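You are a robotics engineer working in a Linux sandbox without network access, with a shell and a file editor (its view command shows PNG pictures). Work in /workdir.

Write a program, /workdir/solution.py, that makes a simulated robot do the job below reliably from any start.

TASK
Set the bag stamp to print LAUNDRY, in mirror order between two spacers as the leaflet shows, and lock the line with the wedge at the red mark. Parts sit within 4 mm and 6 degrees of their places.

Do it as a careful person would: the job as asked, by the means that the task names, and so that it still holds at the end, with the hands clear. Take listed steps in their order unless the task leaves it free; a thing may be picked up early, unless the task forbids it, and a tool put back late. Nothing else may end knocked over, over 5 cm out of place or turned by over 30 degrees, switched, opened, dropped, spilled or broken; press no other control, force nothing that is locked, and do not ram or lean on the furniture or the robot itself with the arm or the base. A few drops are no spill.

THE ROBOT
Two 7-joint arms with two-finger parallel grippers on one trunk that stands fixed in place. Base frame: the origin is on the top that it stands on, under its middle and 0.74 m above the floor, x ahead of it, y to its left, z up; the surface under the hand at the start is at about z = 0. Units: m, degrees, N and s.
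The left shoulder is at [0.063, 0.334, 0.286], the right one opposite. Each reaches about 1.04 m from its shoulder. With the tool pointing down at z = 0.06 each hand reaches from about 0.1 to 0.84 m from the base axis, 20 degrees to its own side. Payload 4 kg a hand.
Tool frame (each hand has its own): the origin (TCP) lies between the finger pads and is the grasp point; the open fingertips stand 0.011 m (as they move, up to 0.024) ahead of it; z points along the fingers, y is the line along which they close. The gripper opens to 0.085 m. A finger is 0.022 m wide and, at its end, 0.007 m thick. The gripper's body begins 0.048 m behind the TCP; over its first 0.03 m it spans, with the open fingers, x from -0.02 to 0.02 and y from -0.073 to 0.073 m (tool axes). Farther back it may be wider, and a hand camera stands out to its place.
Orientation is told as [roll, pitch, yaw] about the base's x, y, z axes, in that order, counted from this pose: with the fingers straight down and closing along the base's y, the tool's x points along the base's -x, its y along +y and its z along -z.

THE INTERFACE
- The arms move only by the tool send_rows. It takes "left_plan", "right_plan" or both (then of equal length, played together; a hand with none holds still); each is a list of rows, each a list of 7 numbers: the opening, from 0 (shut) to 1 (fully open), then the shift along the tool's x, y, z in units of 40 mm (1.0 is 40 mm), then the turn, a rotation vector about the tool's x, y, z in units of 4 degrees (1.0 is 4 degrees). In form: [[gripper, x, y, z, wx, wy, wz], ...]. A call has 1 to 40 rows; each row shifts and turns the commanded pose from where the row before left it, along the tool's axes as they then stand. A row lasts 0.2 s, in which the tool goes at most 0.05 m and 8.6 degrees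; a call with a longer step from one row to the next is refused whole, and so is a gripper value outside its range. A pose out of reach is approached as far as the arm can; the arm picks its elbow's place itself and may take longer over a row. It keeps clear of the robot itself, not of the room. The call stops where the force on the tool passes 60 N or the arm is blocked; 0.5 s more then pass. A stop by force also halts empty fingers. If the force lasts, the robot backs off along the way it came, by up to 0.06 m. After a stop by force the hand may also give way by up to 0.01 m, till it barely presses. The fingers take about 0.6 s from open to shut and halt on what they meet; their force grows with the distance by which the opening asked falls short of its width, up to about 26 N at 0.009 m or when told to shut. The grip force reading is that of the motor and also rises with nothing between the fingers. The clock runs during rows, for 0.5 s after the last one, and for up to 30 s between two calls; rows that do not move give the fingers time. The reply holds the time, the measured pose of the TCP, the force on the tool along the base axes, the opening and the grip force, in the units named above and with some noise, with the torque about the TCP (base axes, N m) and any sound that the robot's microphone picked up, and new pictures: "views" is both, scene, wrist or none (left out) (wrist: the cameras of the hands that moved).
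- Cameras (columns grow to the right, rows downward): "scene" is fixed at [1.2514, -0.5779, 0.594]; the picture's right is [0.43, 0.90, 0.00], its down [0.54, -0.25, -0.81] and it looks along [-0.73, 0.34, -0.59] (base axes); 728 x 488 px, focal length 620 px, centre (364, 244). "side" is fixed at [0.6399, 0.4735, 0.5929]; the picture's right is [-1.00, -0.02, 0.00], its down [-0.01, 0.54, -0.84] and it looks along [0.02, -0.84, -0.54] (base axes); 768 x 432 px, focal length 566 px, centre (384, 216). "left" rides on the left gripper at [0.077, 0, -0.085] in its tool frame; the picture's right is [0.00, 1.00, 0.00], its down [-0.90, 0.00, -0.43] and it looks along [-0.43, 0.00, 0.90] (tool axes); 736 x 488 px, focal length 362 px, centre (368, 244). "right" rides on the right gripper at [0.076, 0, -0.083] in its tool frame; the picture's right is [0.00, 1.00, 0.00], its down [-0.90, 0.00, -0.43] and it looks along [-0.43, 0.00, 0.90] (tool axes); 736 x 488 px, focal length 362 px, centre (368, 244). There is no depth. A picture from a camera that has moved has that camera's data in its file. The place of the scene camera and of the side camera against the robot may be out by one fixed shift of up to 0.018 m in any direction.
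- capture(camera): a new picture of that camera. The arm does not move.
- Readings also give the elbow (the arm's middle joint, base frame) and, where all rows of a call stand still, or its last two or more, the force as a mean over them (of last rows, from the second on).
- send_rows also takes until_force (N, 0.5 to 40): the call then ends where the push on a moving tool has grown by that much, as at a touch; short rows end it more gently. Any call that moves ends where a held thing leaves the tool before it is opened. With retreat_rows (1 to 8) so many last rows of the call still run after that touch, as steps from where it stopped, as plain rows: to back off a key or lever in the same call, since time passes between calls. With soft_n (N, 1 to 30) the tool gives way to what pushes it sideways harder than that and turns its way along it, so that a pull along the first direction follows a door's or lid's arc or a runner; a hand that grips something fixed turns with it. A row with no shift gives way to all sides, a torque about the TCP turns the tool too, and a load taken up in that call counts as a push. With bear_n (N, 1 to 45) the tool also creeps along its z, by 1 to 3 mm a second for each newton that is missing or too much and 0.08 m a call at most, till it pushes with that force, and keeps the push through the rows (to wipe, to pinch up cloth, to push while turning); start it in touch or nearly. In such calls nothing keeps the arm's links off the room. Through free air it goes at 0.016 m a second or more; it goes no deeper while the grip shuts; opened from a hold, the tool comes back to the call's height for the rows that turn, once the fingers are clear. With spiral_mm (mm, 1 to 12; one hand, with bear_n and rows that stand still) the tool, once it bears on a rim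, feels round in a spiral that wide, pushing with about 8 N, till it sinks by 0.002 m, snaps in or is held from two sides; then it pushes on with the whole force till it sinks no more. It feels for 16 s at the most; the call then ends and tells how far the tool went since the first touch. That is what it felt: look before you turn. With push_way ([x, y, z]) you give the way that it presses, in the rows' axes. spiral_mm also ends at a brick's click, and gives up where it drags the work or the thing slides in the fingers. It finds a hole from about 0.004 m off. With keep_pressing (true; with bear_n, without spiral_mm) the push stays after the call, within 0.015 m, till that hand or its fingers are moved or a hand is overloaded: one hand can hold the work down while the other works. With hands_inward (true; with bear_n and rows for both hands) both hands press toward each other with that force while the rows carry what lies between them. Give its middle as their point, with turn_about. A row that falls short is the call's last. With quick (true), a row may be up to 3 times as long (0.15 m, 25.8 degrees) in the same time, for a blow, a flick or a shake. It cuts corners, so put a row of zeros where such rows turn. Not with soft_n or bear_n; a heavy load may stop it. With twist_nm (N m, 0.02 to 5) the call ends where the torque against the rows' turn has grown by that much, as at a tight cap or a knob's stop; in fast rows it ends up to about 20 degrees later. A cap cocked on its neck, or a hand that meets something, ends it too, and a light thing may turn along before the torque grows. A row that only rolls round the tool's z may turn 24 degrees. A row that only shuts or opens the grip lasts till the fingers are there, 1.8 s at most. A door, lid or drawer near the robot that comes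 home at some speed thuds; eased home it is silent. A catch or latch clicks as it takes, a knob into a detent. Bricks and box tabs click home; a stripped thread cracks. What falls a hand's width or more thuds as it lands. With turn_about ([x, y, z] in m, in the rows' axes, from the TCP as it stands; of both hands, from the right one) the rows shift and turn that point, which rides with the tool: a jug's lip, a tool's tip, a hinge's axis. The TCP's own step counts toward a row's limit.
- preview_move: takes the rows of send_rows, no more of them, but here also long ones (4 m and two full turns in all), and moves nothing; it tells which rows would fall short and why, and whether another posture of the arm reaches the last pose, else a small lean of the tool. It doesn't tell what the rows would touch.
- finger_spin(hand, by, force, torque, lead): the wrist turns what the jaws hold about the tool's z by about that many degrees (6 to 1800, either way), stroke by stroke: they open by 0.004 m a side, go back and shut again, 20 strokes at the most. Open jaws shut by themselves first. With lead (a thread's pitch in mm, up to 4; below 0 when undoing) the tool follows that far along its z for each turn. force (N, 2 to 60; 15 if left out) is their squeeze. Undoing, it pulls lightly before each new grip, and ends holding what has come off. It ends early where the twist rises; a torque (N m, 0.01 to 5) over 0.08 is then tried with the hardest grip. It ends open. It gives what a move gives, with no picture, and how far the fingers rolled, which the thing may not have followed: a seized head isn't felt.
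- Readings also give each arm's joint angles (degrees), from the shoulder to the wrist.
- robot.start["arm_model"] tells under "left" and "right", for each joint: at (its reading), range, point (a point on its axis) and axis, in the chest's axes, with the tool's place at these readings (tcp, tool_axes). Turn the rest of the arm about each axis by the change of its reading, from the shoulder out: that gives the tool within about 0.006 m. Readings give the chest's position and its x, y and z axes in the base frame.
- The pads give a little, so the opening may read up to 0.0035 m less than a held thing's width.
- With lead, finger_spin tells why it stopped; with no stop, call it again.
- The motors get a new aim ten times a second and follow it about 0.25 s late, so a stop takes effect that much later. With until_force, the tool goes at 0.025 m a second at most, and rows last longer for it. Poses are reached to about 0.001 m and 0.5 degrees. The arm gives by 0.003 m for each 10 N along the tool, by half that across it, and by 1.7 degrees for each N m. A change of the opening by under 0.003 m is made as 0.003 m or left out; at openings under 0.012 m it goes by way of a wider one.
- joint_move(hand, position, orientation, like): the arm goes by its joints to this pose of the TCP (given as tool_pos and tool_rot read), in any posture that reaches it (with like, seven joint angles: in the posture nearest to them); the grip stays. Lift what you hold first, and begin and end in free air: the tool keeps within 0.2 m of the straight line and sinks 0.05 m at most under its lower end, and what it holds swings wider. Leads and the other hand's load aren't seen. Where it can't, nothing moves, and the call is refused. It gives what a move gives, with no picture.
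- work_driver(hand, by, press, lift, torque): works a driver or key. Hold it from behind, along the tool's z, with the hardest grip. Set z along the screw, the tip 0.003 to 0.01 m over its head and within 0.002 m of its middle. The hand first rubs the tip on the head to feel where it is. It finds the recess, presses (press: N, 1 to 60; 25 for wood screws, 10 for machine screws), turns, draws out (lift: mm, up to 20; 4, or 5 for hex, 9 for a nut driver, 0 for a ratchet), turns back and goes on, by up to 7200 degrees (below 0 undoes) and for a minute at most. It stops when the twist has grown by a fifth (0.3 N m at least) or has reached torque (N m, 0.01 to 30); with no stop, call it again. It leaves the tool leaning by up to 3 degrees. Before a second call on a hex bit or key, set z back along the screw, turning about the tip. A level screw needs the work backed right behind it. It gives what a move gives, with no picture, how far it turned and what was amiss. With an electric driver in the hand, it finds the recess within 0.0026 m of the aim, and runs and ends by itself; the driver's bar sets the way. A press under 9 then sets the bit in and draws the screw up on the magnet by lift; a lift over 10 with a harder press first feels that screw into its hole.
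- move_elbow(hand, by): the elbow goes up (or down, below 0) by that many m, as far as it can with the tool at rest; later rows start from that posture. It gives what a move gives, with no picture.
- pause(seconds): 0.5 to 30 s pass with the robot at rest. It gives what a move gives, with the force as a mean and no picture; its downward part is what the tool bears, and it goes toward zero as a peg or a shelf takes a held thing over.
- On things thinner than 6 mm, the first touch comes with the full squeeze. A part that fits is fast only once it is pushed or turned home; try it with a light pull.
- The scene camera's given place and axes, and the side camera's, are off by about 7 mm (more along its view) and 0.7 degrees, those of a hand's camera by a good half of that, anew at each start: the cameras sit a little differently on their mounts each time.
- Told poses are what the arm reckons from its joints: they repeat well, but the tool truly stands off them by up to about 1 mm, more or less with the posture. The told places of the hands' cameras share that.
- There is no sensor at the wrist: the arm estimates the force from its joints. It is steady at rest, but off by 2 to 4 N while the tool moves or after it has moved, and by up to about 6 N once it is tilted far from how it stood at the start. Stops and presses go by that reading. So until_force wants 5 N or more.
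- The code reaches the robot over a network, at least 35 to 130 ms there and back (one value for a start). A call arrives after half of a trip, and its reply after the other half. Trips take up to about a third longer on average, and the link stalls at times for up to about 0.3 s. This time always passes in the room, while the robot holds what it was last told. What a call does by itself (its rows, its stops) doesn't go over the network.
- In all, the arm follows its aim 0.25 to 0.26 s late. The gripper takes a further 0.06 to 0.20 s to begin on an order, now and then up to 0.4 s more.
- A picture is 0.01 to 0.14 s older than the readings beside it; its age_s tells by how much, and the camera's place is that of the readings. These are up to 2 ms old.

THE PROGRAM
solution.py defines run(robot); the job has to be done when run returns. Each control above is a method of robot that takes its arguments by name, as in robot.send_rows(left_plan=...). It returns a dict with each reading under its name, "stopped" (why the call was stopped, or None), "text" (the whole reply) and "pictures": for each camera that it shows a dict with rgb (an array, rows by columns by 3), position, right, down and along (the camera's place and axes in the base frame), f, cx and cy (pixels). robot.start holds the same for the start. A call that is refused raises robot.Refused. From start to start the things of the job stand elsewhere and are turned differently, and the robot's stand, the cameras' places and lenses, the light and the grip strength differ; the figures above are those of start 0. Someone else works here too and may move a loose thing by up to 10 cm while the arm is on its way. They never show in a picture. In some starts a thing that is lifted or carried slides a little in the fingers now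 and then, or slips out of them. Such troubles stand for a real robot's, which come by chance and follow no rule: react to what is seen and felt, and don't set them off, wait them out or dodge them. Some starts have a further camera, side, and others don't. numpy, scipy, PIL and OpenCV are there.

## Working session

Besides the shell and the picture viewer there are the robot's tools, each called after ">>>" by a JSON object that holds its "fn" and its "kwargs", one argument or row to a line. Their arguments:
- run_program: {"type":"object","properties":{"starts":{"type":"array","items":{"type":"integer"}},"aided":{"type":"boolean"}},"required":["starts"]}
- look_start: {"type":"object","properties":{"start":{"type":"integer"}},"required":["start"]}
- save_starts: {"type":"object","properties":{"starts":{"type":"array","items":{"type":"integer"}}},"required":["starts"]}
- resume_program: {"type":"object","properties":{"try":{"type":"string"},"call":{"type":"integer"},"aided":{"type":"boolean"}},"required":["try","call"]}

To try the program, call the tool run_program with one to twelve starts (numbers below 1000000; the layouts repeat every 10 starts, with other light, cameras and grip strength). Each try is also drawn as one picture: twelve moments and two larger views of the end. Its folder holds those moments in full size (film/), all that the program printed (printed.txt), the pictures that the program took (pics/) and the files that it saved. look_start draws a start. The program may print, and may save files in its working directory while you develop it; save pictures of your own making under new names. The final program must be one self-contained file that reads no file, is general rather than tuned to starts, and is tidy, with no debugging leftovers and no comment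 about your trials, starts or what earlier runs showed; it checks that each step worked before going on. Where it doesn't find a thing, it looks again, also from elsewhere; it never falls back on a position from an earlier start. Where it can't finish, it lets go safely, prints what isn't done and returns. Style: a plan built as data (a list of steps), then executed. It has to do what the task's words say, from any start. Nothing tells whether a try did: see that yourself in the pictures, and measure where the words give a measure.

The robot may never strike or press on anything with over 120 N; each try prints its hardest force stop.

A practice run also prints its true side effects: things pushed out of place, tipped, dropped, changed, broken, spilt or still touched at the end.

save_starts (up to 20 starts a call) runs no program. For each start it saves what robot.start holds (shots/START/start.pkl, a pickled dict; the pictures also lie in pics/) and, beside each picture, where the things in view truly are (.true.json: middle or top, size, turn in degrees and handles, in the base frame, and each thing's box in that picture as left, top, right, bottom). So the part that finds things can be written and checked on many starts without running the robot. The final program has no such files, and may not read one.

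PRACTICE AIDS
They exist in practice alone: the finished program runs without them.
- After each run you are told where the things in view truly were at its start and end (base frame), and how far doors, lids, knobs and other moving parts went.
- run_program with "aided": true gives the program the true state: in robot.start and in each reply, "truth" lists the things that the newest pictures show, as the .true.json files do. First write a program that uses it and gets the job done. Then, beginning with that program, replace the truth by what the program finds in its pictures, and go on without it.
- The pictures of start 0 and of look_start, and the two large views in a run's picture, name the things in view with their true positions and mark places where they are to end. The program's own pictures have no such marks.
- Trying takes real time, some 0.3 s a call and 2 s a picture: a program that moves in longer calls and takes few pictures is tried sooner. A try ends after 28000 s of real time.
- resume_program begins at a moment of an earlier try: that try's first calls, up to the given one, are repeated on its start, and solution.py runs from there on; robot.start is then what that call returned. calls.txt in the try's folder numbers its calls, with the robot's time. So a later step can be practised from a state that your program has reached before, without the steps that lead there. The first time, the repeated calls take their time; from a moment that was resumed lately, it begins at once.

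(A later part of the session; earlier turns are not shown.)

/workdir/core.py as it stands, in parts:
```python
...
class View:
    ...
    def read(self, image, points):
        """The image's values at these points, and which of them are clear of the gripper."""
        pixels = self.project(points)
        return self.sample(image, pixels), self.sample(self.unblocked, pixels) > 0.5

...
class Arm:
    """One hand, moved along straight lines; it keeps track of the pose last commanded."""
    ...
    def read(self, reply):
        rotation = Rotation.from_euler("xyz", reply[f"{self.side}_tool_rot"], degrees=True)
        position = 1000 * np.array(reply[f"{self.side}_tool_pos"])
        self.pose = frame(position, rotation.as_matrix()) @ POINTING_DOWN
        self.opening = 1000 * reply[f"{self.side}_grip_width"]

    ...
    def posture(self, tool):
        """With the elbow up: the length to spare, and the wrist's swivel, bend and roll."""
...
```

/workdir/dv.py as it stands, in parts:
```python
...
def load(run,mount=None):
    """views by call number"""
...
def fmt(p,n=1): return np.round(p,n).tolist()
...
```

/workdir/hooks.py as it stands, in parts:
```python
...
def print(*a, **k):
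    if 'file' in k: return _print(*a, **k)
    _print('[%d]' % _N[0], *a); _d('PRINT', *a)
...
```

```bash
cd /workdir; grep -v -E "feel|hold|confirm chase True|joints" runs/008_start105/dbg.txt | cut -c1-250; echo; grep -v -E "feel|hold|confirm chase True" runs/008_start108/dbg.txt | cut -c1-250; tail -8 runs/008_start101/dbg.txt | cut -c1-600
```

```text
[21] TAKE 6 missing [] new [('spacer', [795.6, -308.0, 11.0], 0, 0.86), ('spacer', [362.3, -79.4, 11.0], 180, 0.78), ('wedge', [325.5, -244.4, 12.0], 0, 0.96)] cam [-3.23, -1.95, 2.56, -0.06, -0.07, 0.46]
[33] TAKE 4 missing [] new [] cam [-3.23, -1.95, 2.56, -0.06, -0.07, 0.46]
[33] PICK spacer [362.0, -79.0, 11.0] tilt 180 cost 11 lean 0 w 30 None [343.0, 0.0, 27.0, 34.0]
[36] confirm spacer True [0.6, -0.4, -0.0, -0.0, 0.0, 1.2] 0.74
[41] STOPPED stopped in row 16 (right hand): the held thing left the tool; the commanded pose is now the mea
[41] PRINT stopped in row 16 (right hand): the held thing left the tool; the commanded pose is now the measured one; looking again
[55] TAKE 4 missing [] new [('spacer', [547.7, -340.5, 21.0], 0, 0.91)] cam [-3.01, -2.24, 2.3, -0.11, -0.09, 0.45]
[58] SEATED 0 of 0 []
[58] PICK spacer [548.0, -340.0, 21.0] tilt 0 cost 0 lean 0 w 30 None [248.0, 0.0, 40.0, -18.0]
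[61] confirm spacer True [-0.1, 0.3, 0.0, 0.0, -0.0, -0.2] 0.89
[79] SEATED 1 of 1 [('spacer', [0.7, 0.4, -0.5, -0.0, -0.1, -0.2], 1.0)]
[79] PICK Y [460.0, -114.0, 13.0] tilt 0 cost 3 lean 0 w 30 None [277.0, -0.0, 35.0, 129.0]
[82] confirm Y True [0.1, -0.1, -0.0, -0.0, -0.0, 0.0] 0.88
[104] SEATED 2 of 2 [('Y', [0.5, -0.4, 0.9, 0.1, -0.3, -0.0], 0.96)]
[104] PICK R [898.0, -457.0, 12.0] tilt 0 cost 67 lean 40 w 20 ([638.0, -220.0, 0.0], 0) [51.0, -43.0, 40.0, 109.0]
[107] confirm R True [-0.0, 0.7, -0.0, 0.0, -0.0, -0.6] 0.63
[116] STOPPED stopped in row 8 (right hand): the force on the tool changed by as much as was asked; the comma
[120] confirm R True [-1.0, 1.1, -0.0, 0.0, 0.0, 0.4] 0.55
[120] PICK R [636.0, -220.0, 12.0] tilt 0 cost 1 lean 0 w 30 None [144.0, 0.0, 53.0, -135.0]
[123] confirm R True [-0.1, 0.4, -0.0, 0.0, -0.0, -0.3] 0.92
[144] SEATED 3 of 3 [('R', [0.7, -0.4, 0.2, 0.0, -0.4, 0.1], 0.96)]
[144] PICK D [444.0, -32.0, 12.0] tilt 0 cost 2 lean 0 w 30 None [247.0, -0.0, 38.0, 18.0]
[147] confirm D True [0.3, -0.0, -0.0, -0.0, -0.0, -0.6] 0.9
[165] SEATED 4 of 4 [('D', [0.9, -0.3, -0.0, 0.0, -0.2, -0.2], 0.94)]
[165] PICK N [687.0, -361.0, 13.0] tilt 0 cost 1 lean 0 w 30 None [104.0, -0.0, 59.0, -90.0]
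[168] confirm N True [-0.1, 0.2, -0.0, -0.0, -0.0, 0.3] 0.88
[173] STOPPED stopped in row 3 (right hand): the held thing left the tool; the commanded pose is now the meas
[173] PRINT stopped in row 3 (right hand): the held thing left the tool; the commanded pose is now the measured one; looking again
[187] TAKE 4 missing [] new [('N', [687.2, -353.0, 12.5], 0, 0.91)] cam [-3.01, -2.24, 2.3, -0.11, -0.09, 0.45]
[187] PICK N [687.0, -353.0, 12.0] tilt 0 cost 1 lean 0 w 30 None [105.0, 0.0, 59.0, -89.0]
[190] confirm N True [-0.1, -0.2, -0.0, -0.0, -0.0, 0.0] 0.88
[208] SEATED 5 of 5 [('N', [0.5, 0.1, -0.2, -0.0, -0.2, 0.0], 0.92)]
[208] PICK U [501.0, -84.0, 13.0] tilt 0 cost 3 lean 0 w 30 None [226.0, 0.0, 41.0, -141.0]
[211] confirm U True [-0.5, -0.1, -0.0, -0.0, -0.0, -0.3] 0.94
[224] STOPPED stopped in row 4 (right hand): the force on the tool changed by as much as was asked; the comma
[229] SEATED 6 of 6 [('U', [0.6, -0.3, 0.1, -0.0, -0.2, 0.2], 0.91)]
[229] PICK A [607.0, -123.0, 13.0] tilt 0 cost 1 lean 0 w 30 None [147.0, -0.0, 52.0, -67.0]
[232] confirm A True [0.1, 0.5, -0.0, -0.0, -0.0, -0.0] 0.91
[245] STOPPED stopped in row 4 (right hand): the force on the tool changed by as much as was asked; the comma
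[250] SEATED 7 of 7 [('A', [0.5, 0.1, -0.1, 0.0, 0.1, 0.1], 0.91)]
[250] PICK L [753.0, -496.0, 13.0] tilt 0 cost 52 lean 10 w 18 ([588.0, -445.0, 0.0], 0) [62.0, -8.0, 59.0, 132.0]
[253] confirm L True [-0.0, 0.0, -0.0, 0.0, 0.0, -0.2] 0.88
[262] STOPPED stopped in row 7 (right hand): the force on the tool changed by as much as was asked; the comma
[266] confirm L True [0.8, -0.6, -0.0, 0.0, 0.0, -0.1] 0.86
[266] PICK L [588.0, -445.0, 12.0] tilt 0 cost 1 lean 0 w 30 None [189.0, 0.0, 46.0, -135.0]
[269] confirm L True [-0.2, -0.4, -0.0, 0.0, -0.0, -0.2] 0.9
[285] STOPPED stopped in row 3 (right hand): the force on the tool changed by as much as was asked; the comma
[290] SEATED 8 of 8 [('L', [1.4, 0.4, 0.2, -0.0, 0.2, 0.2], 0.49)]
[290] PICK spacer [796.0, -308.0, 11.0] tilt 0 cost 58 lean 10 w 30 ([630.0, -400.0, 0.0], 0) [55.0, -3.0, 58.0, -18.0]
[293] confirm spacer True [-0.2, -0.0, -0.0, -0.0, -0.0, 0.5] 0.74
[302] STOPPED stopped in row 7 (right hand): the force on the tool changed by as much as was asked; the comma
[306] confirm spacer True [-0.1, -0.1, 0.0, -0.0, 0.0, -0.2] 0.85
[306] PICK spacer [630.0, -400.0, 11.0] tilt 0 cost 0 lean 0 w 30 None [162.0, 0.0, 50.0, -46.0]
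[309] confirm spacer True [-0.3, 0.1, 0.0, -0.0, -0.0, 0.1] 0.86
[324] PRINT the spacer does not go into the pocket; looking again
[341] TAKE 4 missing [] new [('spacer', [487.4, -430.9, 11.0], 0, 0.87)] cam [-3.01, -2.24, 2.3, -0.11, -0.09, 0.45]
[353] TAKE 4 missing [] new [] cam [-3.01, -2.24, 2.3, -0.11, -0.09, 0.45]
[356] SEATED 8 of 8 [('L', [1.6, 0.2, -0.4, 0.0, -0.1, -0.1], 0.93)]
[356] PICK spacer [487.0, -431.0, 11.0] tilt 0 cost 0 lean 0 w 30 None [296.0, 0.0, 32.0, -44.0]
[359] confirm spacer True [0.2, 0.0, 0.0, -0.0, -0.0, 0.1] 0.95
[363] STOPPED stopped in row 4 (right hand): the held thing left the tool; the commanded pose is now the meas
[363] PRINT stopped in row 4 (right hand): the held thing left the tool; the commanded pose is now the measured one; looking again
[377] TAKE 4 missing [] new [('spacer', [421.9, -432.0, 7.0], 90, 0.88)] cam [-3.01, -2.24, 2.3, -0.11, -0.09, 0.45]
[377] PICK spacer [422.0, -432.0, 7.0] tilt 90 cost 111 lean 40 w 30 ([490.0, -430.0, 0.0], 0) [231.0, -29.0, 66.0, -157.0]
[380] confirm spacer True [0.0, 0.1, -0.2, 0.1, 0.0, -0.0] 1.0
[388] TEXT the right upper arm leant on something, up to 42 N
[388] TEXT hardest press of base, trunk or arm so far: 42 N
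[389] STOPPED stopped in row 9 (right hand): the force on the tool changed by as much as was asked; the comma
[389] TEXT the right upper arm leant on something, up to 52 N
[389] TEXT hardest press of base, trunk or arm so far: 52 N
[390] TEXT the right upper arm leant on something, up to 41 N
[390] TEXT hardest press of base, trunk or arm so far: 52 N
[391] TEXT the right upper arm leant on something, up to 40 N
[391] TEXT hardest press of base, trunk or arm so far: 52 N
[392] TEXT hardest press of base, trunk or arm so far: 52 N
[393] confirm spacer True [-7.2, 0.5, -0.0, -0.0, -0.0, 3.4] 0.81
[393] PICK spacer [493.0, -436.0, 11.0] tilt 0 cost 0 lean 0 w 30 None [289.0, 0.0, 33.0, -41.0]
[394] TEXT hardest press of base, trunk or arm so far: 52 N
[395] TEXT hardest press of base, trunk or arm so far: 52 N
[396] confirm spacer True [0.3, 0.3, 0.0, 0.0, -0.0, -0.3] 0.92
[397] TEXT hardest press of base, trunk or arm so far: 52 N
[398] TEXT hardest press of base, trunk or arm so far: 52 N
[399] TEXT hardest press of base, trunk or arm so far: 52 N
[400] TEXT hardest press of base, trunk or arm so far: 52 N
[401] TEXT hardest press of base, trunk or arm so far: 52 N
[402] TEXT hardest press of base, trunk or arm so far: 52 N
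[404] TEXT hardest press of base, trunk or arm so far: 52 N
[405] TEXT hardest press of base, trunk or arm so far: 52 N
[407] TEXT hardest press of base, trunk or arm so far: 52 N
[408] TEXT hardest press of base, trunk or arm so far: 52 N
[410] TEXT hardest press of base, trunk or arm so far: 52 N
[411] TEXT hardest press of base, trunk or arm so far: 52 N
[412] TEXT hardest press of base, trunk or arm so far: 52 N
[413] STOPPED stopped in row 3 (right hand): the force on the tool changed by as much as was asked; the comma
[413] TEXT hardest press of base, trunk or arm so far: 52 N
[414] TEXT hardest press of base, trunk or arm so far: 52 N
[415] TEXT hardest press of base, trunk or arm so far: 52 N
[416] TEXT hardest press of base, trunk or arm so far: 52 N
[417] TEXT hardest press of base, trunk or arm so far: 52 N
[418] SEATED 9 of 9 [('spacer', [0.7, -0.4, 0.4, 0.0, -0.0, -0.1], 1.0)]
[418] PICK wedge [326.0, -244.0, 12.0] tilt 0 cost 4 lean 0 w 30 None [456.0, -0.0, 12.0, 38.0]
[419] TEXT hardest press of base, trunk or arm so far: 52 N
[420] TEXT hardest press of base, trunk or arm so far: 52 N
[421] confirm wedge True [0.6, 0.0, -0.0, -0.0, -0.0, 0.3] 1.0
[422] TEXT hardest press of base, trunk or arm so far: 52 N
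[423] TEXT hardest press of base, trunk or arm so far: 52 N
[424] TEXT hardest press of base, trunk or arm so far: 52 N
[425] TEXT hardest press of base, trunk or arm so far: 52 N
[426] TEXT hardest press of base, trunk or arm so far: 52 N
[427] TEXT hardest press of base, trunk or arm so far: 52 N
[429] TEXT hardest press of base, trunk or arm so far: 52 N
[430] TEXT hardest press of base, trunk or arm so far: 52 N
[432] TEXT hardest press of base, trunk or arm so far: 52 N
[433] STOPPED stopped in row 3 (right hand): the force on the tool changed by as much as was asked; the comma
[433] TEXT hardest press of base, trunk or arm so far: 52 N
[434] TEXT hardest press of base, trunk or arm so far: 52 N
[435] TEXT hardest press of base, trunk or arm so far: 52 N
[436] TEXT hardest press of base, trunk or arm so far: 52 N
[437] TEXT hardest press of base, trunk or arm so far: 52 N
[438] SEATED 10 of 10 [('wedge', [-0.2, -0.1, -0.1, -0.0, 0.0, -0.1], 1.0)]
[439] TEXT hardest press of base, trunk or arm so far: 52 N
[440] STOPPED stopped in row 14 (right hand): the force on the tool changed by as much as was asked; the comm
[440] TEXT hardest press of base, trunk or arm so far: 52 N
[441] STOPPED stopped in row 11 (right hand): the force on the tool changed by as much as was asked; the comm
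[441] TEXT hardest press of base, trunk or arm so far: 52 N
[442] TEXT hardest press of base, trunk or arm so far: 52 N
[443] TEXT hardest press of base, trunk or arm so far: 52 N
[444] TEXT hardest press of base, trunk or arm so far: 52 N
[446] TEXT hardest press of base, trunk or arm so far: 52 N
[447] TEXT hardest press of base, trunk or arm so far: 52 N
[448] SEATED 10 of 10 [('spacer', [0.4, 0.4, -0.0, 0.1, 0.1, -0.2], 0.98), ('Y', [0.5, -0.3, -0.1, 0.1, -0.2, -0.1], 0.95), ('R', [0.5, -0.3, -0.1, 0.1, -0.2, 0.1], 0.95), ('D', [0.3, -0.2, -0.1, 0.1, 0.1, -0.0], 0.94), ('N', [0.4, 0.1, -0.2, 0.1, -0
[448] PRINT The stamp is set to print LAUNDRY and locked.
[449] TEXT hardest press of base, trunk or arm so far: 52 N
[450] TEXT hardest press of base, trunk or arm so far: 52 N
[451] TEXT hardest press of base, trunk or arm so far: 52 N

[21] TAKE 6 missing [] new [('spacer', [545.7, -160.6, 11.0], 0, 0.89), ('spacer', [700.8, -338.5, 11.0], 0, 0.85), ('wedge', [614.5, -109.5, 12.0], 0, 0.91)] cam [-1.71, 3.69, 4.23, -0.62, 0.28, -0.17]
[33] TAKE 4 missing [] new [] cam [-1.71, 3.69, 4.23, -0.62, 0.28, -0.17]
[33] PICK spacer [701.0, -338.0, 11.0] tilt 0 cost 1 lean 0 w 30 None [92.0, -0.0, 61.0, -83.0]
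[36] confirm spacer True [-0.2, 0.3, -0.0, 0.0, -0.0, 0.0] 0.86
[39]   joints [8.0, 61.0, 20.0, 59.0, -20.0, 63.0, -72.0] w 30.0
[49] STOPPED stopped in row 4 (right hand): the force on the tool changed by as much as was asked; the comma
[54] SEATED 1 of 1 [('spacer', [-0.2, 0.3, -0.1, -0.0, 0.5, -0.1], 0.87)]
[54] PICK Y [595.0, -262.0, 13.0] tilt 0 cost 1 lean 0 w 30 None [193.0, 0.0, 46.0, -84.0]
[57] confirm Y True [-0.3, -0.1, -0.0, -0.0, -0.0, -0.2] 0.92
[60]   joints [18.0, 49.0, 18.0, 87.0, -19.0, 47.0, -69.0] w 30.0
[70] STOPPED stopped in row 4 (right hand): the force on the tool changed by as much as was asked; the comma
[75] SEATED 2 of 2 [('Y', [-0.4, -0.4, 0.2, 0.0, 0.1, -0.0], 0.87)]
[75] PICK R [753.0, -369.0, 12.0] tilt 0 cost 8 lean 0 w 30 None [39.0, 0.0, 73.0, 70.0]
[78] confirm R True [0.4, 0.3, 0.0, -0.0, -0.0, 0.3] 0.92
[81]   joints [-8.0, 70.0, -14.0, 38.0, 14.0, 73.0, 65.0] w 30.0
[96] SEATED 3 of 3 [('R', [-0.0, -0.1, -0.0, -0.0, 0.0, 0.0], 0.95)]
[96] PICK D [396.0, -97.0, 12.0] tilt 0 cost 1 lean 0 w 30 None [323.0, 0.0, 29.0, 77.0]
[99] confirm D True [0.0, 0.8, 0.0, -0.0, 0.0, -0.3] 0.92
[102]   joints [17.0, 41.0, -25.0, 113.0, 30.0, 33.0, 49.0] w 30.0
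[117] SEATED 4 of 4 [('D', [-0.0, -0.0, 0.1, -0.0, -0.2, 0.2], 0.95)]
[117] PICK N [630.0, -420.0, 12.0] tilt 0 cost 0 lean 0 w 30 None [155.0, 0.0, 51.0, -66.0]
[120] confirm N True [-0.4, 0.2, -0.0, 0.0, -0.0, 0.0] 0.88
[123]   joints [1.0, 53.0, 19.0, 77.0, -19.0, 53.0, -53.0] w 30.0
[138] SEATED 5 of 5 [('N', [-0.1, -0.1, -0.1, 0.0, -0.1, -0.4], 0.87)]
[138] PICK U [510.0, -8.0, 13.0] tilt 0 cost 10 lean 0 w 30 None [180.0, 0.0, 47.0, 2.0]
[141] confirm U True [-0.3, 0.7, -0.0, -0.0, -0.0, 0.1] 0.93
[144]   joints [31.0, 50.0, -8.0, 83.0, 8.0, 48.0, -4.0] w 30.0
[159] SEATED 6 of 6 [('U', [0.0, 0.0, 0.0, 0.0, -0.3, 0.3], 0.92)]
[159] PICK A [360.0, -181.0, 13.0] tilt 0 cost 1 lean 0 w 30 None [395.0, 0.0, 20.0, 106.0]
[162] confirm A True [0.4, 0.4, 0.0, -0.0, 0.0, 0.0] 0.91
[165]   joints [7.0, 36.0, -26.0, 127.0, 38.0, 25.0, 69.0] w 30.0
[180] SEATED 7 of 7 [('A', [0.1, 0.5, -0.0, 0.0, -0.3, -0.2], 0.91)]
[180] PICK L [877.0, -433.0, 12.0] tilt 0 cost 60 lean 30 w 30 ([608.0, -470.0, 0.0], 0) [72.0, 4.0, 31.0, 8.0]
[183] confirm L False [0.0, 0.0, 0.0, 0.0, 0.0, 0.0] 0.0
[183] PRINT the L is not where it was; looking again
[186] PRINT the hand did not get to where it was sent; looking again
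[189] PRINT the hand did not get to where it was sent; looking again
[192] PRINT the hand did not get to where it was sent; looking again
[206] confirm L False [0.0, 0.0, 0.0, 0.0, 0.0, 0.0] 0.0
[206] TAKE 4 missing [] new [('L', [792.6, -465.8, 12.5], 0, 0.94)] cam [-2.06, 3.52, 4.12, -0.65, 0.33, -0.19]
[206] PICK L [793.0, -466.0, 12.0] tilt 0 cost 56 lean 20 w 30 ([608.0, -470.0, 0.0], 0) [101.0, 3.0, 38.0, 6.0]
[209] confirm L True [-0.2, -0.2, -0.0, -0.0, 0.0, 0.0] 0.96
[212]   joints [15.0, 78.0, 75.0, 64.0, -86.0, 67.0, 42.0] w 30.0
[218] STOPPED stopped in row 8 (right hand): the force on the tool changed by as much as was asked; the comma
[222] confirm L True [-0.7, 0.2, -0.0, -0.0, -0.0, -0.0] 0.95
[222] PICK L [608.0, -471.0, 12.0] tilt 0 cost 0 lean 0 w 30 None [169.0, 0.0, 49.0, -45.0]
[225] confirm L True [0.1, -0.0, -0.0, 0.0, -0.0, 0.4] 0.92
[228]   joints [20.0, 73.0, 78.0, 82.0, -72.0, 81.0, 0.0] w 30.0
[242] STOPPED stopped in row 4 (right hand): the force on the tool changed by as much as was asked; the comma
[247] SEATED 8 of 8 [('L', [1.3, -0.2, 0.2, 0.0, 0.0, 0.1], 0.51)]
[247] PICK spacer [546.0, -161.0, 11.0] tilt 0 cost 1 lean 0 w 30 None [218.0, 0.0, 42.0, 80.0]
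[250] confirm spacer True [-0.2, 0.4, -0.0, -0.0, -0.0, -0.0] 0.86
[253]   joints [49.0, 56.0, 54.0, 93.0, -53.0, 59.0, 121.0] w 30.0
[268] SEATED 9 of 9 [('spacer', [1.0, -0.3, 0.1, -0.0, 0.0, 0.3], 1.0)]
[268] PICK wedge [615.0, -109.0, 12.0] tilt 0 cost 8 lean 0 w 30 None [138.0, 0.0, 54.0, -72.0]
[271] confirm wedge True [-0.6, -0.1, -0.0, 0.0, -0.0, -0.9] 1.0
[274]   joints [53.0, 75.0, 78.0, 74.0, -72.0, 83.0, -32.0] w 30.0
[287] STOPPED stopped in row 4 (right hand): the force on the tool changed by as much as was asked; the comma
[292] SEATED 10 of 10 [('wedge', [-0.1, 0.1, 0.1, 0.0, 0.0, -0.1], 1.0)]
[295] STOPPED stopped in row 11 (right hand): the force on the tool changed by as much as was asked; the comm
[302] SEATED 10 of 10 [('spacer', [0.4, 0.2, -0.2, -0.0, 0.0, -0.2], 1.0), ('Y', [-0.0, -0.4, -0.6, 0.0, -0.3, -0.1], 0.94), ('R', [-0.2, -0.1, -0.5, 0.1, 0.3, 0.2], 0.94), ('D', [0.0, -0.3, -0.6, 0.1, -0.2, -0.4], 0.95), ('N', [0.1, -0.2, -0.6, 0.1,
[302] PRINT The stamp is set to print LAUNDRY and locked.
[448] confirm chase True [-0.7, -0.3, -0.0, 0.0, 0.0, 0.0] 1.0
[448] SEATED 10 of 10 [('wedge', [-0.0, -0.3, 0.1, 0.0, 0.0, -0.2], 1.0)]
[450] STOPPED stopped in row 14 (right hand): the force on the tool changed by as much as was asked; the comm
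[450] feel [0.4, -0.2, -1.3, 0.1, 0.1, 0.0] [-0.2, 0.3, 0.4]
[451] STOPPED stopped in row 13 (right hand): the force on the tool changed by as much as was asked; the comm
[451] feel [0.6, -0.4, -14.2, -0.3, -0.1, 0.0] [0.3, -0.6, 2.0]
[458] SEATED 10 of 10 [('spacer', [0.2, -0.1, -0.2, 0.0, -0.0, 0.0], 1.0), ('Y', [-0.1, 0.1, -0.3, 0.1, -0.2, -0.0], 0.94), ('R', [-0.1, 0.0, -0.3, 0.0, -0.1, 0.1], 0.93), ('D', [-0.1, -0.0, -0.4, 0.0, 0.0, -0.1], 0.93), ('N', [0.0, -0.3, -0.5, -0.0, 0.0, -0.1], 0.93), ('U', [0.2, -0.1, -0.4, 0.0, -0.2, -0.3], 0.93), ('A', [0.1, 0.3, -0.4, 0.0, 0.1, -0.1], 0.93), ('L', [0.2, 0.3, -0.3, -0.0, 0.1, -0.2], 0.88), ('spacer', [0.4, -0.0, -0.2, 0.0, 0.0, 0.5], 1.0), ('wedge', [0.2, -0.3, -0.5, -0.0, -1.0, -0.2], 0.93)]
[458] PRINT The stamp is set to print LAUNDRY and locked.
```

```bash
cd /workdir; cat > t_e.py <<'E'
from dv import *
import sys
run=sys.argv[1]; a,b=int(sys.argv[2]),int(sys.argv[3])
start,log=pickle.load(open(glob.glob(f'/workdir/runs/{run}*/rec.pkl')[0],'rb'))
class R: pass
R.start=start; arm=Arm(R,'right')
for n,(name,kw,r) in enumerate(log,1):
    if a<=n<=b and 't' in r and 'right_tool_pos' in r and name!='capture' and (name!='send_rows' or len(kw.get('right_plan',[]))>1):
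        arm.read(r); print(n,name,len(kw.get('right_plan',[])),fmt(arm.position,0),r['right_tool_rot'],'J',fmt(r['right_joint angles'],0),'elb',fmt(np.array(r['right_elbow'])*1000,0),'model',fmt(arm.posture(arm.pose),0),[l[:150] for l in r['text'].split('\n') if 'short' in l or 'leant' in l or 'reach' in l])
E
python t_e.py 008_start105 364 400; echo; python t_e.py 008_start108 175 235; python - <<'E'
import pickle
s,log=pickle.load(open('/workdir/runs/008_start108/rec.pkl','rb'))
print(log[185][2]['text']); print(s['arm_model']['right'])
E
```

```text
366 send_rows 12 [447.0, -453.0, 130.0] [0.0, 0.0, 37.3] J [-50.0, 35.0, -48.0, 108.0, 33.0, 52.0, -157.0] elb [208.0, -518.0, 632.0] model [301.0, 0.0, 45.0, -125.0] []
369 send_rows 12 [507.0, -463.0, 130.0] [-0.2, -0.1, 122.7] J [-53.0, 51.0, -66.0, 96.0, 50.0, 67.0, -83.0] elb [246.0, -596.0, 554.0] model [244.0, 0.0, 50.0, -40.0] []
372 send_rows 12 [522.0, -400.0, 130.0] [0.1, -0.2, -147.9] J [-48.0, 62.0, -82.0, 96.0, 62.0, 80.0, -11.0] elb [296.0, -613.0, 489.0] model [243.0, -0.0, 50.0, 40.0] []
375 send_rows 12 [463.0, -386.0, 129.0] [-0.1, 0.2, -62.8] J [-52.0, 70.0, -96.0, 107.0, 69.0, 90.0, 61.0] elb [290.0, -649.0, 435.0] model [300.0, 0.0, 45.0, 125.0] []
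378 send_rows 36 [432.0, -419.0, 70.0] [-0.5, 40.0, 49.9] J [-15.0, 57.0, -38.0, 94.0, 50.0, 86.0, -176.0] elb [395.0, -428.0, 521.0] model [232.0, -28.0, 70.0, -155.0] []
381 send_rows 2 [432.0, -419.0, 60.0] [0.1, 40.3, 50.3] J [-13.0, 57.0, -34.0, 94.0, 49.0, 84.0, -174.0] elb [399.0, -415.0, 520.0] model [230.0, -28.0, 69.0, -155.0] []
382 send_rows 9 [432.0, -419.0, 26.0] [0.4, 39.8, 50.6] J [-3.0, 56.0, -16.0, 94.0, 40.0, 72.0, -166.0] elb [406.0, -354.0, 524.0] model [231.0, -29.0, 66.0, -157.0] []
384 send_rows 4 [432.0, -420.0, 70.0] [0.4, 39.8, 50.6] J [-1.0, 50.0, -13.0, 94.0, 36.0, 74.0, -162.0] elb [382.0, -343.0, 556.0] model [231.0, -28.0, 70.0, -154.0] []
385 send_rows 15 [501.0, -447.0, 71.0] [-0.2, -50.0, 122.2] J [-48.0, 79.0, -55.0, 55.0, 19.0, 100.0, -52.0] elb [329.0, -642.0, 373.0] model [86.0, 22.0, 101.0, -24.0] []
388 send_rows 10 [502.0, -449.0, 35.0] [-0.1, -50.0, 122.0] J [-48.0, 82.0, -55.0, 54.0, 21.0, 99.0, -51.0] elb [335.0, -643.0, 348.0] model [81.0, 22.0, 99.0, -23.0] ['the right upper arm leant on something, up to 42 N']
389 send_rows 9 [502.0, -450.0, 34.0] [-0.1, -49.7, 121.8] J [-48.0, 82.0, -54.0, 54.0, 21.0, 98.0, -51.0] elb [334.0, -643.0, 349.0] model [83.0, 22.0, 99.0, -23.0] ['the right upper arm leant on something, up to 52 N']
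391 send_rows 3 [501.0, -448.0, 74.0] [-0.2, -50.5, 122.0] J [-48.0, 79.0, -55.0, 54.0, 18.0, 101.0, -52.0] elb [330.0, -641.0, 374.0] model [84.0, 22.0, 102.0, -24.0] ['the right upper arm leant on something, up to 40 N']
394 send_rows 8 [489.0, -431.0, 77.0] [0.3, -0.9, 125.6] J [-44.0, 46.0, -49.0, 104.0, 43.0, 52.0, -79.0] elb [271.0, -544.0, 580.0] model [278.0, 1.0, 41.0, -41.0] []
397 send_rows 2 [490.0, -433.0, 70.0] [-0.2, 0.1, 125.1] J [-44.0, 47.0, -48.0, 105.0, 45.0, 50.0, -82.0] elb [273.0, -546.0, 578.0] model [285.0, 0.0, 38.0, -41.0] []
398 send_rows 9 [490.0, -432.0, 36.0] [-0.1, 0.1, 125.1] J [-42.0, 50.0, -44.0, 106.0, 48.0, 45.0, -84.0] elb [292.0, -546.0, 562.0] model [290.0, 0.0, 33.0, -42.0] []
400 send_rows 4 [490.0, -432.0, 80.0] [-0.1, 0.1, 125.1] J [-44.0, 46.0, -49.0, 104.0, 44.0, 51.0, -81.0] elb [268.0, -543.0, 583.0] model [282.0, 0.0, 40.0, -42.0] []

175 send_rows 3 [474.0, -302.0, 46.0] [0.1, 0.2, 152.0] J [10.0, 36.0, 9.0, 112.0, -10.0, 32.0, -23.0] elb [308.0, -293.0, 624.0] model [315.0, -0.0, 31.0, -32.0] []
177 send_rows 3 [473.0, -303.0, 87.0] [0.1, 0.3, 152.0] J [11.0, 32.0, 10.0, 111.0, -8.0, 38.0, -24.0] elb [278.0, -294.0, 644.0] model [308.0, -0.0, 38.0, -32.0] []
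178 send_rows 2 [508.0, -322.0, 125.0] [0.3, -0.2, 152.0] J [8.0, 31.0, 11.0, 101.0, -7.0, 48.0, -22.0] elb [278.0, -304.0, 645.0] model [261.0, -0.0, 48.0, -29.0] []
181 send_rows 12 [872.0, -433.0, 72.0] [0.1, 30.1, 176.7] J [-8.0, 64.0, -0.0, 51.0, -4.0, 35.0, 7.0] elb [433.0, -390.0, 471.0] model [70.0, 4.0, 35.0, 7.0] []
186 send_rows 18 [849.0, -416.0, 98.0] [5.2, 14.5, -133.3] J [-10.0, 81.0, -10.0, 2.0, 1.0, 85.0, 56.0] elb [468.0, -407.0, 355.0] model [0.0, 9.0, 84.0, 56.0] ['right hand out of reach, approached as far as the arm can: row 8 (row 8: joint 4 at its end (1 is at the shoulder); short by 0.003 m and 7.0 degrees)']
189 send_rows 12 [846.0, -413.0, 99.0] [6.4, 13.1, -127.0] J [-10.0, 81.0, -10.0, 2.0, 1.0, 86.0, 61.0] elb [468.0, -405.0, 355.0] model [0.0, 9.0, 85.0, 62.0] ['right hand out of reach, approached as far as the arm can: row 2 (row 2: joint 4 at its end (1 is at the shoulder); short by 0.003 m and 7.0 degrees)']
192 send_rows 12 [840.0, -410.0, 102.0] [7.8, 10.3, -118.0] J [-9.0, 80.0, -5.0, 2.0, -2.0, 87.0, 70.0] elb [469.0, -399.0, 359.0] model [-0.0, 7.0, 88.0, 69.0] ['right hand out of reach, approached as far as the arm can: row 2 (row 2: joint 4 at its end (1 is at the shoulder); short by 0.002 m and 3.0 degrees)']
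195 send_rows 9 [820.0, -391.0, 118.0] [11.8, -9.8, -58.1] J [13.0, 73.0, 75.0, 41.0, -73.0, 79.0, 149.0] elb [455.0, -246.0, 403.0] model [42.0, -1.0, 63.0, 127.0] []
198 send_rows 12 [845.0, -395.0, 128.0] [21.6, 20.6, -138.3] J [21.0, 72.0, 78.0, 60.0, -85.0, 64.0, 78.0] elb [439.0, -193.0, 408.0] model [91.0, -2.0, 37.0, 41.0] []
201 send_rows 12 [836.0, -460.0, 128.0] [-22.5, 20.8, 123.5] J [16.0, 72.0, 79.0, 61.0, -88.0, 65.0, -5.0] elb [450.0, -227.0, 406.0] model [95.0, 3.0, 35.0, -40.0] []
204 send_rows 12 [812.0, -460.0, 118.0] [-11.8, -9.4, 44.1] J [8.0, 75.0, 82.0, 40.0, -80.0, 82.0, -105.0] elb [465.0, -285.0, 389.0] model [40.0, 1.0, 64.0, -127.0] []
207 send_rows 18 [787.0, -464.0, 72.0] [-0.2, 19.8, 173.2] J [15.0, 75.0, 77.0, 62.0, -83.0, 70.0, 40.0] elb [456.0, -236.0, 391.0] model [96.0, 2.0, 43.0, 6.0] []
210 send_rows 2 [786.0, -466.0, 61.0] [0.4, 19.8, 173.3] J [15.0, 75.0, 76.0, 62.0, -83.0, 69.0, 40.0] elb [457.0, -234.0, 386.0] model [98.0, 2.0, 41.0, 5.0] []
211 send_rows 9 [787.0, -466.0, 29.0] [0.4, 19.8, 173.3] J [15.0, 78.0, 75.0, 63.0, -86.0, 67.0, 42.0] elb [461.0, -232.0, 366.0] model [100.0, 2.0, 38.0, 5.0] []
213 send_rows 4 [786.0, -465.0, 72.0] [0.4, 20.3, 173.3] J [15.0, 75.0, 77.0, 62.0, -84.0, 70.0, 41.0] elb [456.0, -232.0, 390.0] model [99.0, 2.0, 41.0, 5.0] []
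214 send_rows 10 [605.0, -464.0, 73.0] [-0.2, 19.8, 120.5] J [36.0, 75.0, 88.0, 98.0, -76.0, 66.0, 2.0] elb [398.0, -101.0, 391.0] model [237.0, -30.0, 34.0, -78.0] []
217 send_rows 10 [604.0, -465.0, 33.0] [0.1, 20.1, 120.6] J [36.0, 78.0, 85.0, 99.0, -80.0, 64.0, 3.0] elb [403.0, -99.0, 365.0] model [241.0, -35.0, 29.0, -84.0] []
218 send_rows 8 [605.0, -465.0, 29.0] [0.3, 20.3, 120.6] J [36.0, 79.0, 85.0, 99.0, -80.0, 63.0, 3.0] elb [403.0, -98.0, 362.0] model [241.0, -36.0, 29.0, -85.0] []
220 send_rows 3 [605.0, -465.0, 71.0] [-0.1, 19.9, 120.6] J [36.0, 75.0, 88.0, 98.0, -76.0, 66.0, 2.0] elb [398.0, -101.0, 390.0] model [237.0, -30.0, 33.0, -78.0] []
223 send_rows 4 [606.0, -468.0, 80.0] [-0.1, 0.0, 120.6] J [20.0, 70.0, 80.0, 81.0, -68.0, 84.0, -2.0] elb [437.0, -205.0, 426.0] model [163.0, 0.0, 54.0, -45.0] []
226 send_rows 2 [606.0, -467.0, 69.0] [-0.1, 0.0, 121.0] J [20.0, 71.0, 80.0, 81.0, -70.0, 84.0, -1.0] elb [439.0, -203.0, 417.0] model [165.0, 0.0, 53.0, -45.0] []
227 send_rows 9 [606.0, -467.0, 36.0] [-0.1, 0.0, 121.0] J [20.0, 73.0, 78.0, 82.0, -72.0, 81.0, 0.0] elb [445.0, -203.0, 401.0] model [170.0, 0.0, 49.0, -45.0] []
229 send_rows 4 [605.0, -468.0, 79.0] [-0.1, 0.0, 121.0] J [20.0, 70.0, 80.0, 81.0, -68.0, 84.0, -1.0] elb [437.0, -205.0, 425.0] model [164.0, 0.0, 54.0, -45.0] []
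230 send_rows 12 [449.0, -289.0, 80.0] [-0.2, -0.2, 152.0] J [54.0, 61.0, 85.0, 117.0, -65.0, 74.0, 30.0] elb [289.0, -38.0, 485.0] model [330.0, 0.0, 35.0, -33.0] []
233 send_rows 6 [449.0, -291.0, 59.0] [0.3, 0.3, 152.5] J [53.0, 63.0, 83.0, 118.0, -68.0, 71.0, 32.0] elb [295.0, -35.0, 473.0] model [336.0, -1.0, 31.0, -34.0] []
t: 263.5
left_tool_pos: [0.3999, 0.3, 0.3303]
left_tool_rot: [0.0, 0.0, 0.0]
left_contact_force: [0.1, 0.3, -0.1]
left_ft_torque: [-0.07, 0.1, 0.06]
left_grip_width: 0.0853
left_gripper_force: 0.0
left_joint angles: [-14.3, 5.5, -21.2, 96.8, 2.0, 78.0, 172.8]
left_elbow: [0.096, 0.3451, 0.705]
right_tool_pos: [0.8494, -0.4157, 0.098]
right_tool_rot: [5.2, 14.5, -133.3]
right_contact_force: [-1.6, 0.0, -0.9]
right_ft_torque: [0.06, -0.16, -0.16]
right_grip_width: 0.0853
right_gripper_force: 0.1
right_joint angles: [-10.0, 80.6, -10.0, 2.1, 0.9, 84.9, 55.5]
right_elbow: [0.468, -0.407, 0.355]
right hand out of reach, approached as far as the arm can: row 8 (row 8: joint 4 at its end (1 is at the shoulder); short by 0.003 m and 7.0 degrees)
right joints allow a turn about the tool's z of: [230.0, -110.0]
chest position: [0.0, 0.0001, 0.2858]
chest axes: [[1.0, 0.0, 0.0], [0.0, 1.0, 0.0], [0.0, 0.0, 1.0]]
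{'at': [-2.5, 26.97, 37.29, 82.62, -16.46, 75.93, -139.3], 'range': [[-175.0, 175.0], [-126.0, 126.0], [-175.0, 175.0], [2.0, 145.0], [-175.0, 175.0], [-117.0, 117.0], [-175.0, 175.0]], 'point': [[0.06, -0.33, -0.1283], [0.0598, -0.3354, 0.0], [0.1548, -0.3459, 0.1875], [0.2538, -0.3451, 0.3733], [0.4105, -0.4723, 0.3208], [0.4884, -0.5392, 0.2951], [0.4885, -0.5391, 0.1276]], 'axis': [[0.0, 0.0, 1.0], [0.0436, 0.999, 0.0], [-0.453, 0.0198, -0.8913], [0.5742, 0.7713, -0.2747], [-0.7345, 0.6335, 0.2433], [0.6531, 0.7573, 0.0001], [0.0001, -0.0002, 1.0]], 'slides': [False, False, False, False, False, False, False], 'tcp': [0.4885, -0.539, -0.0144], 'tool_axes': [[-1.0, 0.0014, 0.0001], [0.0014, 1.0, 0.0002], [-0.0001, 0.0002, -1.0]]}
```

```bash
cd /workdir; ls runs/008_start105 runs/008_start105/film runs/008_start105/pics | head -50; tail -5 runs/008_start105/calls.txt; ls start0/pics; ls shots | head -30
```

```text
runs/008_start105:
calls.txt
dbg.txt
film
film.png
pics
printed.txt
rec.pkl
snap.pkl
solution.py

runs/008_start105/film:
00_0s.png
01_25s.png
02_84s.png
03_102s.png
04_138s.png
05_179s.png
06_233s.png
07_296s.png
08_368s.png
09_431s.png
10_532s.png
11_651s.png

runs/008_start105/pics:
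000_left.json
000_left.png
000_right.json
000_right.png
000_scene.json
000_scene.png
000_side.json
000_side.png
007_right.json
007_right.png
011_right.json
011_right.png
014_right.json
014_right.png
018_right.json
018_right.png
021_right.json
021_right.png
025_right.json
025_right.png
029_right.json
029_right.png
032_right.json
032_right.png
447 647.2 s send_rows
448 647.4 s capture
449 649.0 s send_rows
450 649.8 s send_rows
451 650.7 s send_rows
000_left.json
000_left.png
000_right.json
000_right.png
000_scene.json
000_scene.png
000_side.json
000_side.png
0
1
10
11
12
13
14
15
16
17
18
19
2
3
4
5
6
7
8
9
```

View /workdir/runs/008_start105/film.png

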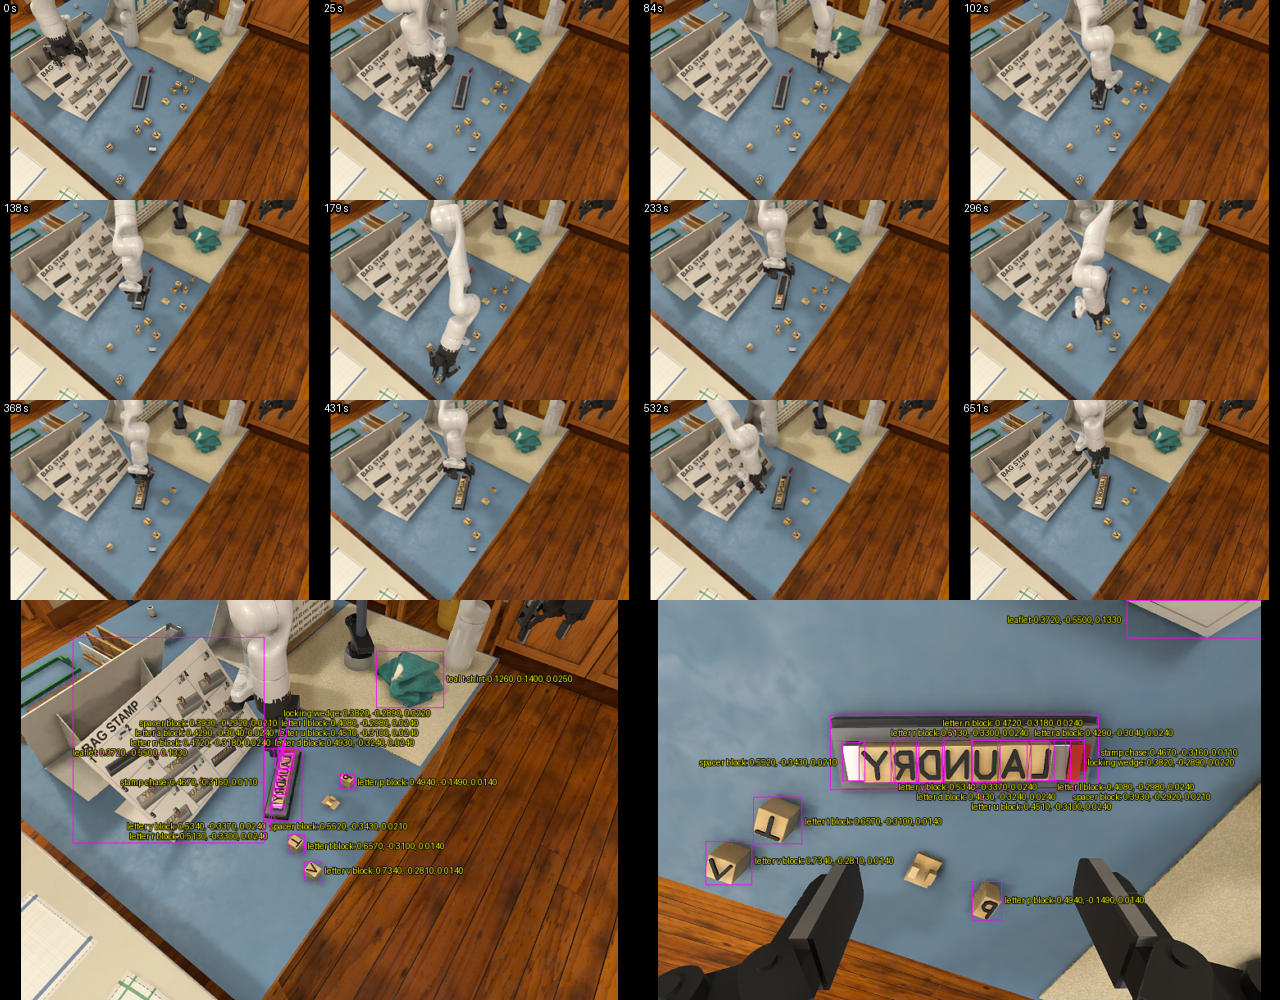

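View /workdir/start0/pics/000_right.png

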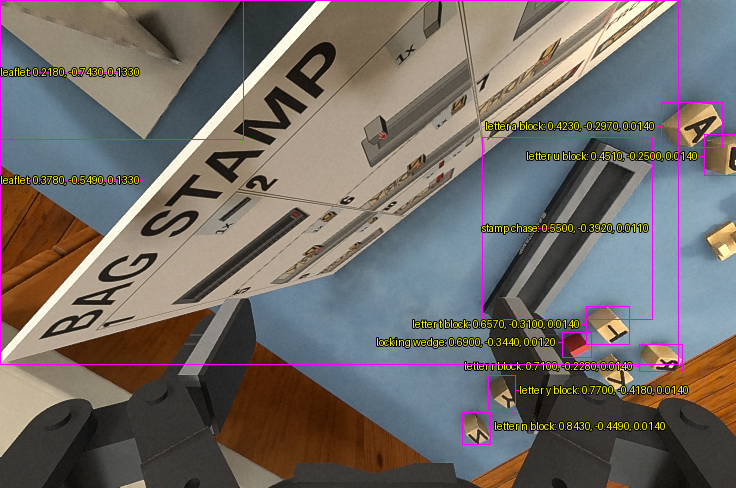

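```bash
cd /workdir; ls v | head -50; python - <<'E'
import json
t=json.load(open('shots/0/pics/000_scene.true.json'))
for x in (t if isinstance(t,list) else t['things']): print(json.dumps(x)[:400])
E
```

```text
a.png
b.png
c.png
g19.png
g21.png
g23.png
g25.png
g27.png
g29.png
g31.png
{"name": "stamp chase", "centre": [0.55, -0.392, 0.011], "size": [0.222, 0.064, 0.021], "yaw": -22.0, "tilt": 0, "foot_top_z": [0.0, 0.021], "box": [254, 236, 306, 345]}
{"name": "spacer block", "centre": [0.477, -0.029, 0.011], "size": [0.014, 0.03, 0.022], "yaw": 73.0, "tilt": 0, "foot_top_z": [0.0, 0.022], "box": [458, 195, 471, 214]}
{"name": "letter y block", "centre": [0.77, -0.418, 0.014], "size": [0.025, 0.03, 0.027], "yaw": -40.0, "tilt": 0, "foot_top_z": [0.0, 0.027], "box": [306, 380, 336, 413]}
{"name": "letter r block", "centre": [0.71, -0.228, 0.014], "size": [0.02, 0.03, 0.027], "yaw": -7.0, "tilt": 0, "foot_top_z": [0.0, 0.027], "box": [420, 306, 446, 332]}
{"name": "letter d block", "centre": [0.359, -0.216, 0.014], "size": [0.021, 0.03, 0.027], "yaw": -103.0, "tilt": 0, "foot_top_z": [0.0, 0.027], "box": [333, 185, 348, 206]}
{"name": "letter n block", "centre": [0.843, -0.449, 0.014], "size": [0.023, 0.03, 0.027], "yaw": 130.0, "tilt": 0, "foot_top_z": [0.0, 0.027], "box": [302, 434, 337, 473]}
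{"name": "letter u block", "centre": [0.451, -0.25, 0.014], "size": [0.022, 0.03, 0.027], "yaw": 107.0, "tilt": 0, "foot_top_z": [0.0, 0.027], "box": [332, 215, 354, 239]}
{"name": "letter a block", "centre": [0.423, -0.297, 0.014], "size": [0.024, 0.03, 0.027], "yaw": 45.0, "tilt": 0, "foot_top_z": [0.0, 0.027], "box": [300, 213, 321, 237]}
{"name": "letter l block", "centre": [0.807, -0.342, 0.014], "size": [0.018, 0.03, 0.027], "yaw": -131.0, "tilt": 0, "foot_top_z": [0.0, 0.027], "box": [381, 380, 402, 415]}
{"name": "spacer block", "centre": [0.462, -0.087, 0.011], "size": [0.014, 0.03, 0.022], "yaw": 20.0, "tilt": 0, "foot_top_z": [0.0, 0.022], "box": [423, 198, 441, 218]}
{"name": "locking wedge", "centre": [0.69, -0.344, 0.012], "size": [0.01, 0.03, 0.024], "yaw": -141.0, "tilt": 0, "foot_top_z": [0.0, 0.024], "box": [342, 321, 359, 350]}
{"name": "leaflet", "centre": [0.378, -0.549, 0.133], "size": [0.42, 0.193, 0.265], "yaw": 131.0, "tilt": 0, "foot_top_z": [0.0, 0.265], "box": [0, 45, 273, 361]}
{"name": "letter p block", "centre": [0.496, -0.149, 0.014], "size": [0.019, 0.03, 0.027], "yaw": 135.0, "tilt": 0, "foot_top_z": [0.0, 0.027], "box": [399, 215, 420, 236]}
{"name": "leaflet", "centre": [0.218, -0.743, 0.133], "size": [0.42, 0.193, 0.265], "yaw": -45.0, "tilt": 0, "foot_top_z": [0.0, 0.265], "box": [0, 68, 82, 295]}
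{"name": "teal t-shirt", "centre": [0.126, 0.14, 0.025], "corners": [[0.191, 0.231, 0.018], [0.056, 0.205, 0.02], [0.073, 0.043, 0.013], [0.247, 0.097, 0.008]], "top_z": 0.068, "own_corners": [[0.145, 0.192, 0.006], [0.127, 0.133, 0.005], [0.059, 0.161, 0.004], [0.238, 0.09, 0.005]], "lies_open": 0.22, "neck": [0.119, 0.083, 0.005], "box": [395, 80, 495, 140]}
{"name": "letter t block", "centre": [0.657, -0.31, 0.014], "size": [0.027, 0.03, 0.027], "yaw": -45.0, "tilt": 0, "foot_top_z": [0.0, 0.027], "box": [349, 298, 376, 328]}
```

```bash
cd /workdir; ls runs/002_start1/pics runs/003_start1/pics | grep png | tr '\n' ' '; python - <<'E'
import cv2,json,numpy as np,glob
best=[]
for f in glob.glob('runs/00[2-8]*/pics/*_right.json')+glob.glob('shots/*/pics/*_s*e.json'):
    if 'true' in f: continue
    j=json.load(open(f))
    try: p=np.array(j['position']);A=np.array([j['right'],j['down'],j['along']])
    except Exception as e: print(j);break
    c=np.array([.39,-.535,.133]); n=np.array([np.cos(np.radians(41))*.8,np.sin(np.radians(41))*.8,.6])
    d=p-c; q=A@(c-p)
    if q[2]>0 and abs(q[0]/q[2])<.4 and abs(q[1]/q[2])<.3: best.append((d@n/np.linalg.norm(d)**2*j.get('f',362),f))
print(sorted(best)[::-1][:8])
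E
```

```text
000_left.png 000_right.png 000_scene.png 000_side.png 006_right.png 009_right.png 011_right.png 015_right.png 017_right.png 019_right.png 022_right.png 024_right.png 027_right.png 029_right.png 032_right.png 034_right.png 037_right.png 039_right.png 042_right.png 000_left.png 000_right.png 000_scene.png 000_side.png 006_right.png 009_right.png 011_right.png 014_right.png 016_right.png 019_right.png 021_right.png 024_right.png 027_right.png 029_right.png 032_right.png 034_right.png 037_right.png 039_right.png 042_right.png 044_right.png 047_right.png 049_right.png 052_right.png 086_right.png 087_scene.png 089_right.png 090_scene.png 092_right.png 093_scene.png 095_right.png 096_scene.png 098_right.png 099_scene.png 101_right.png 102_scene.png 104_right.png 105_scene.png [(np.float64(1321.8783049522076), 'runs/002_start1/pics/006_right.json'), (np.float64(1005.4294442487861), 'runs/003_start1/pics/000_right.json'), (np.float64(1005.4294442487861), 'runs/002_start1/pics/000_right.json'), (np.float64(678.2121403445434), 'runs/006_start3/pics/000_right.json'), (np.float64(620.3789100899917), 'runs/007_start100/pics/000_right.json'), (np.float64(608.5519711229191), 'shots/19/pics/000_scene.json'), (np.float64(604.8218048285514), 'shots/7/pics/000_scene.json'), (np.float64(604.5473321336359), 'runs/006_start2/pics/000_right.json')]
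```

```bash
cd /workdir; python - <<'E'
import cv2
a=cv2.imread('runs/002_start1/pics/006_right.png'); cv2.imwrite('v/a.png',cv2.resize(a,None,fx=2,fy=2,interpolation=cv2.INTER_CUBIC))
E
```

```text
(no output)
```

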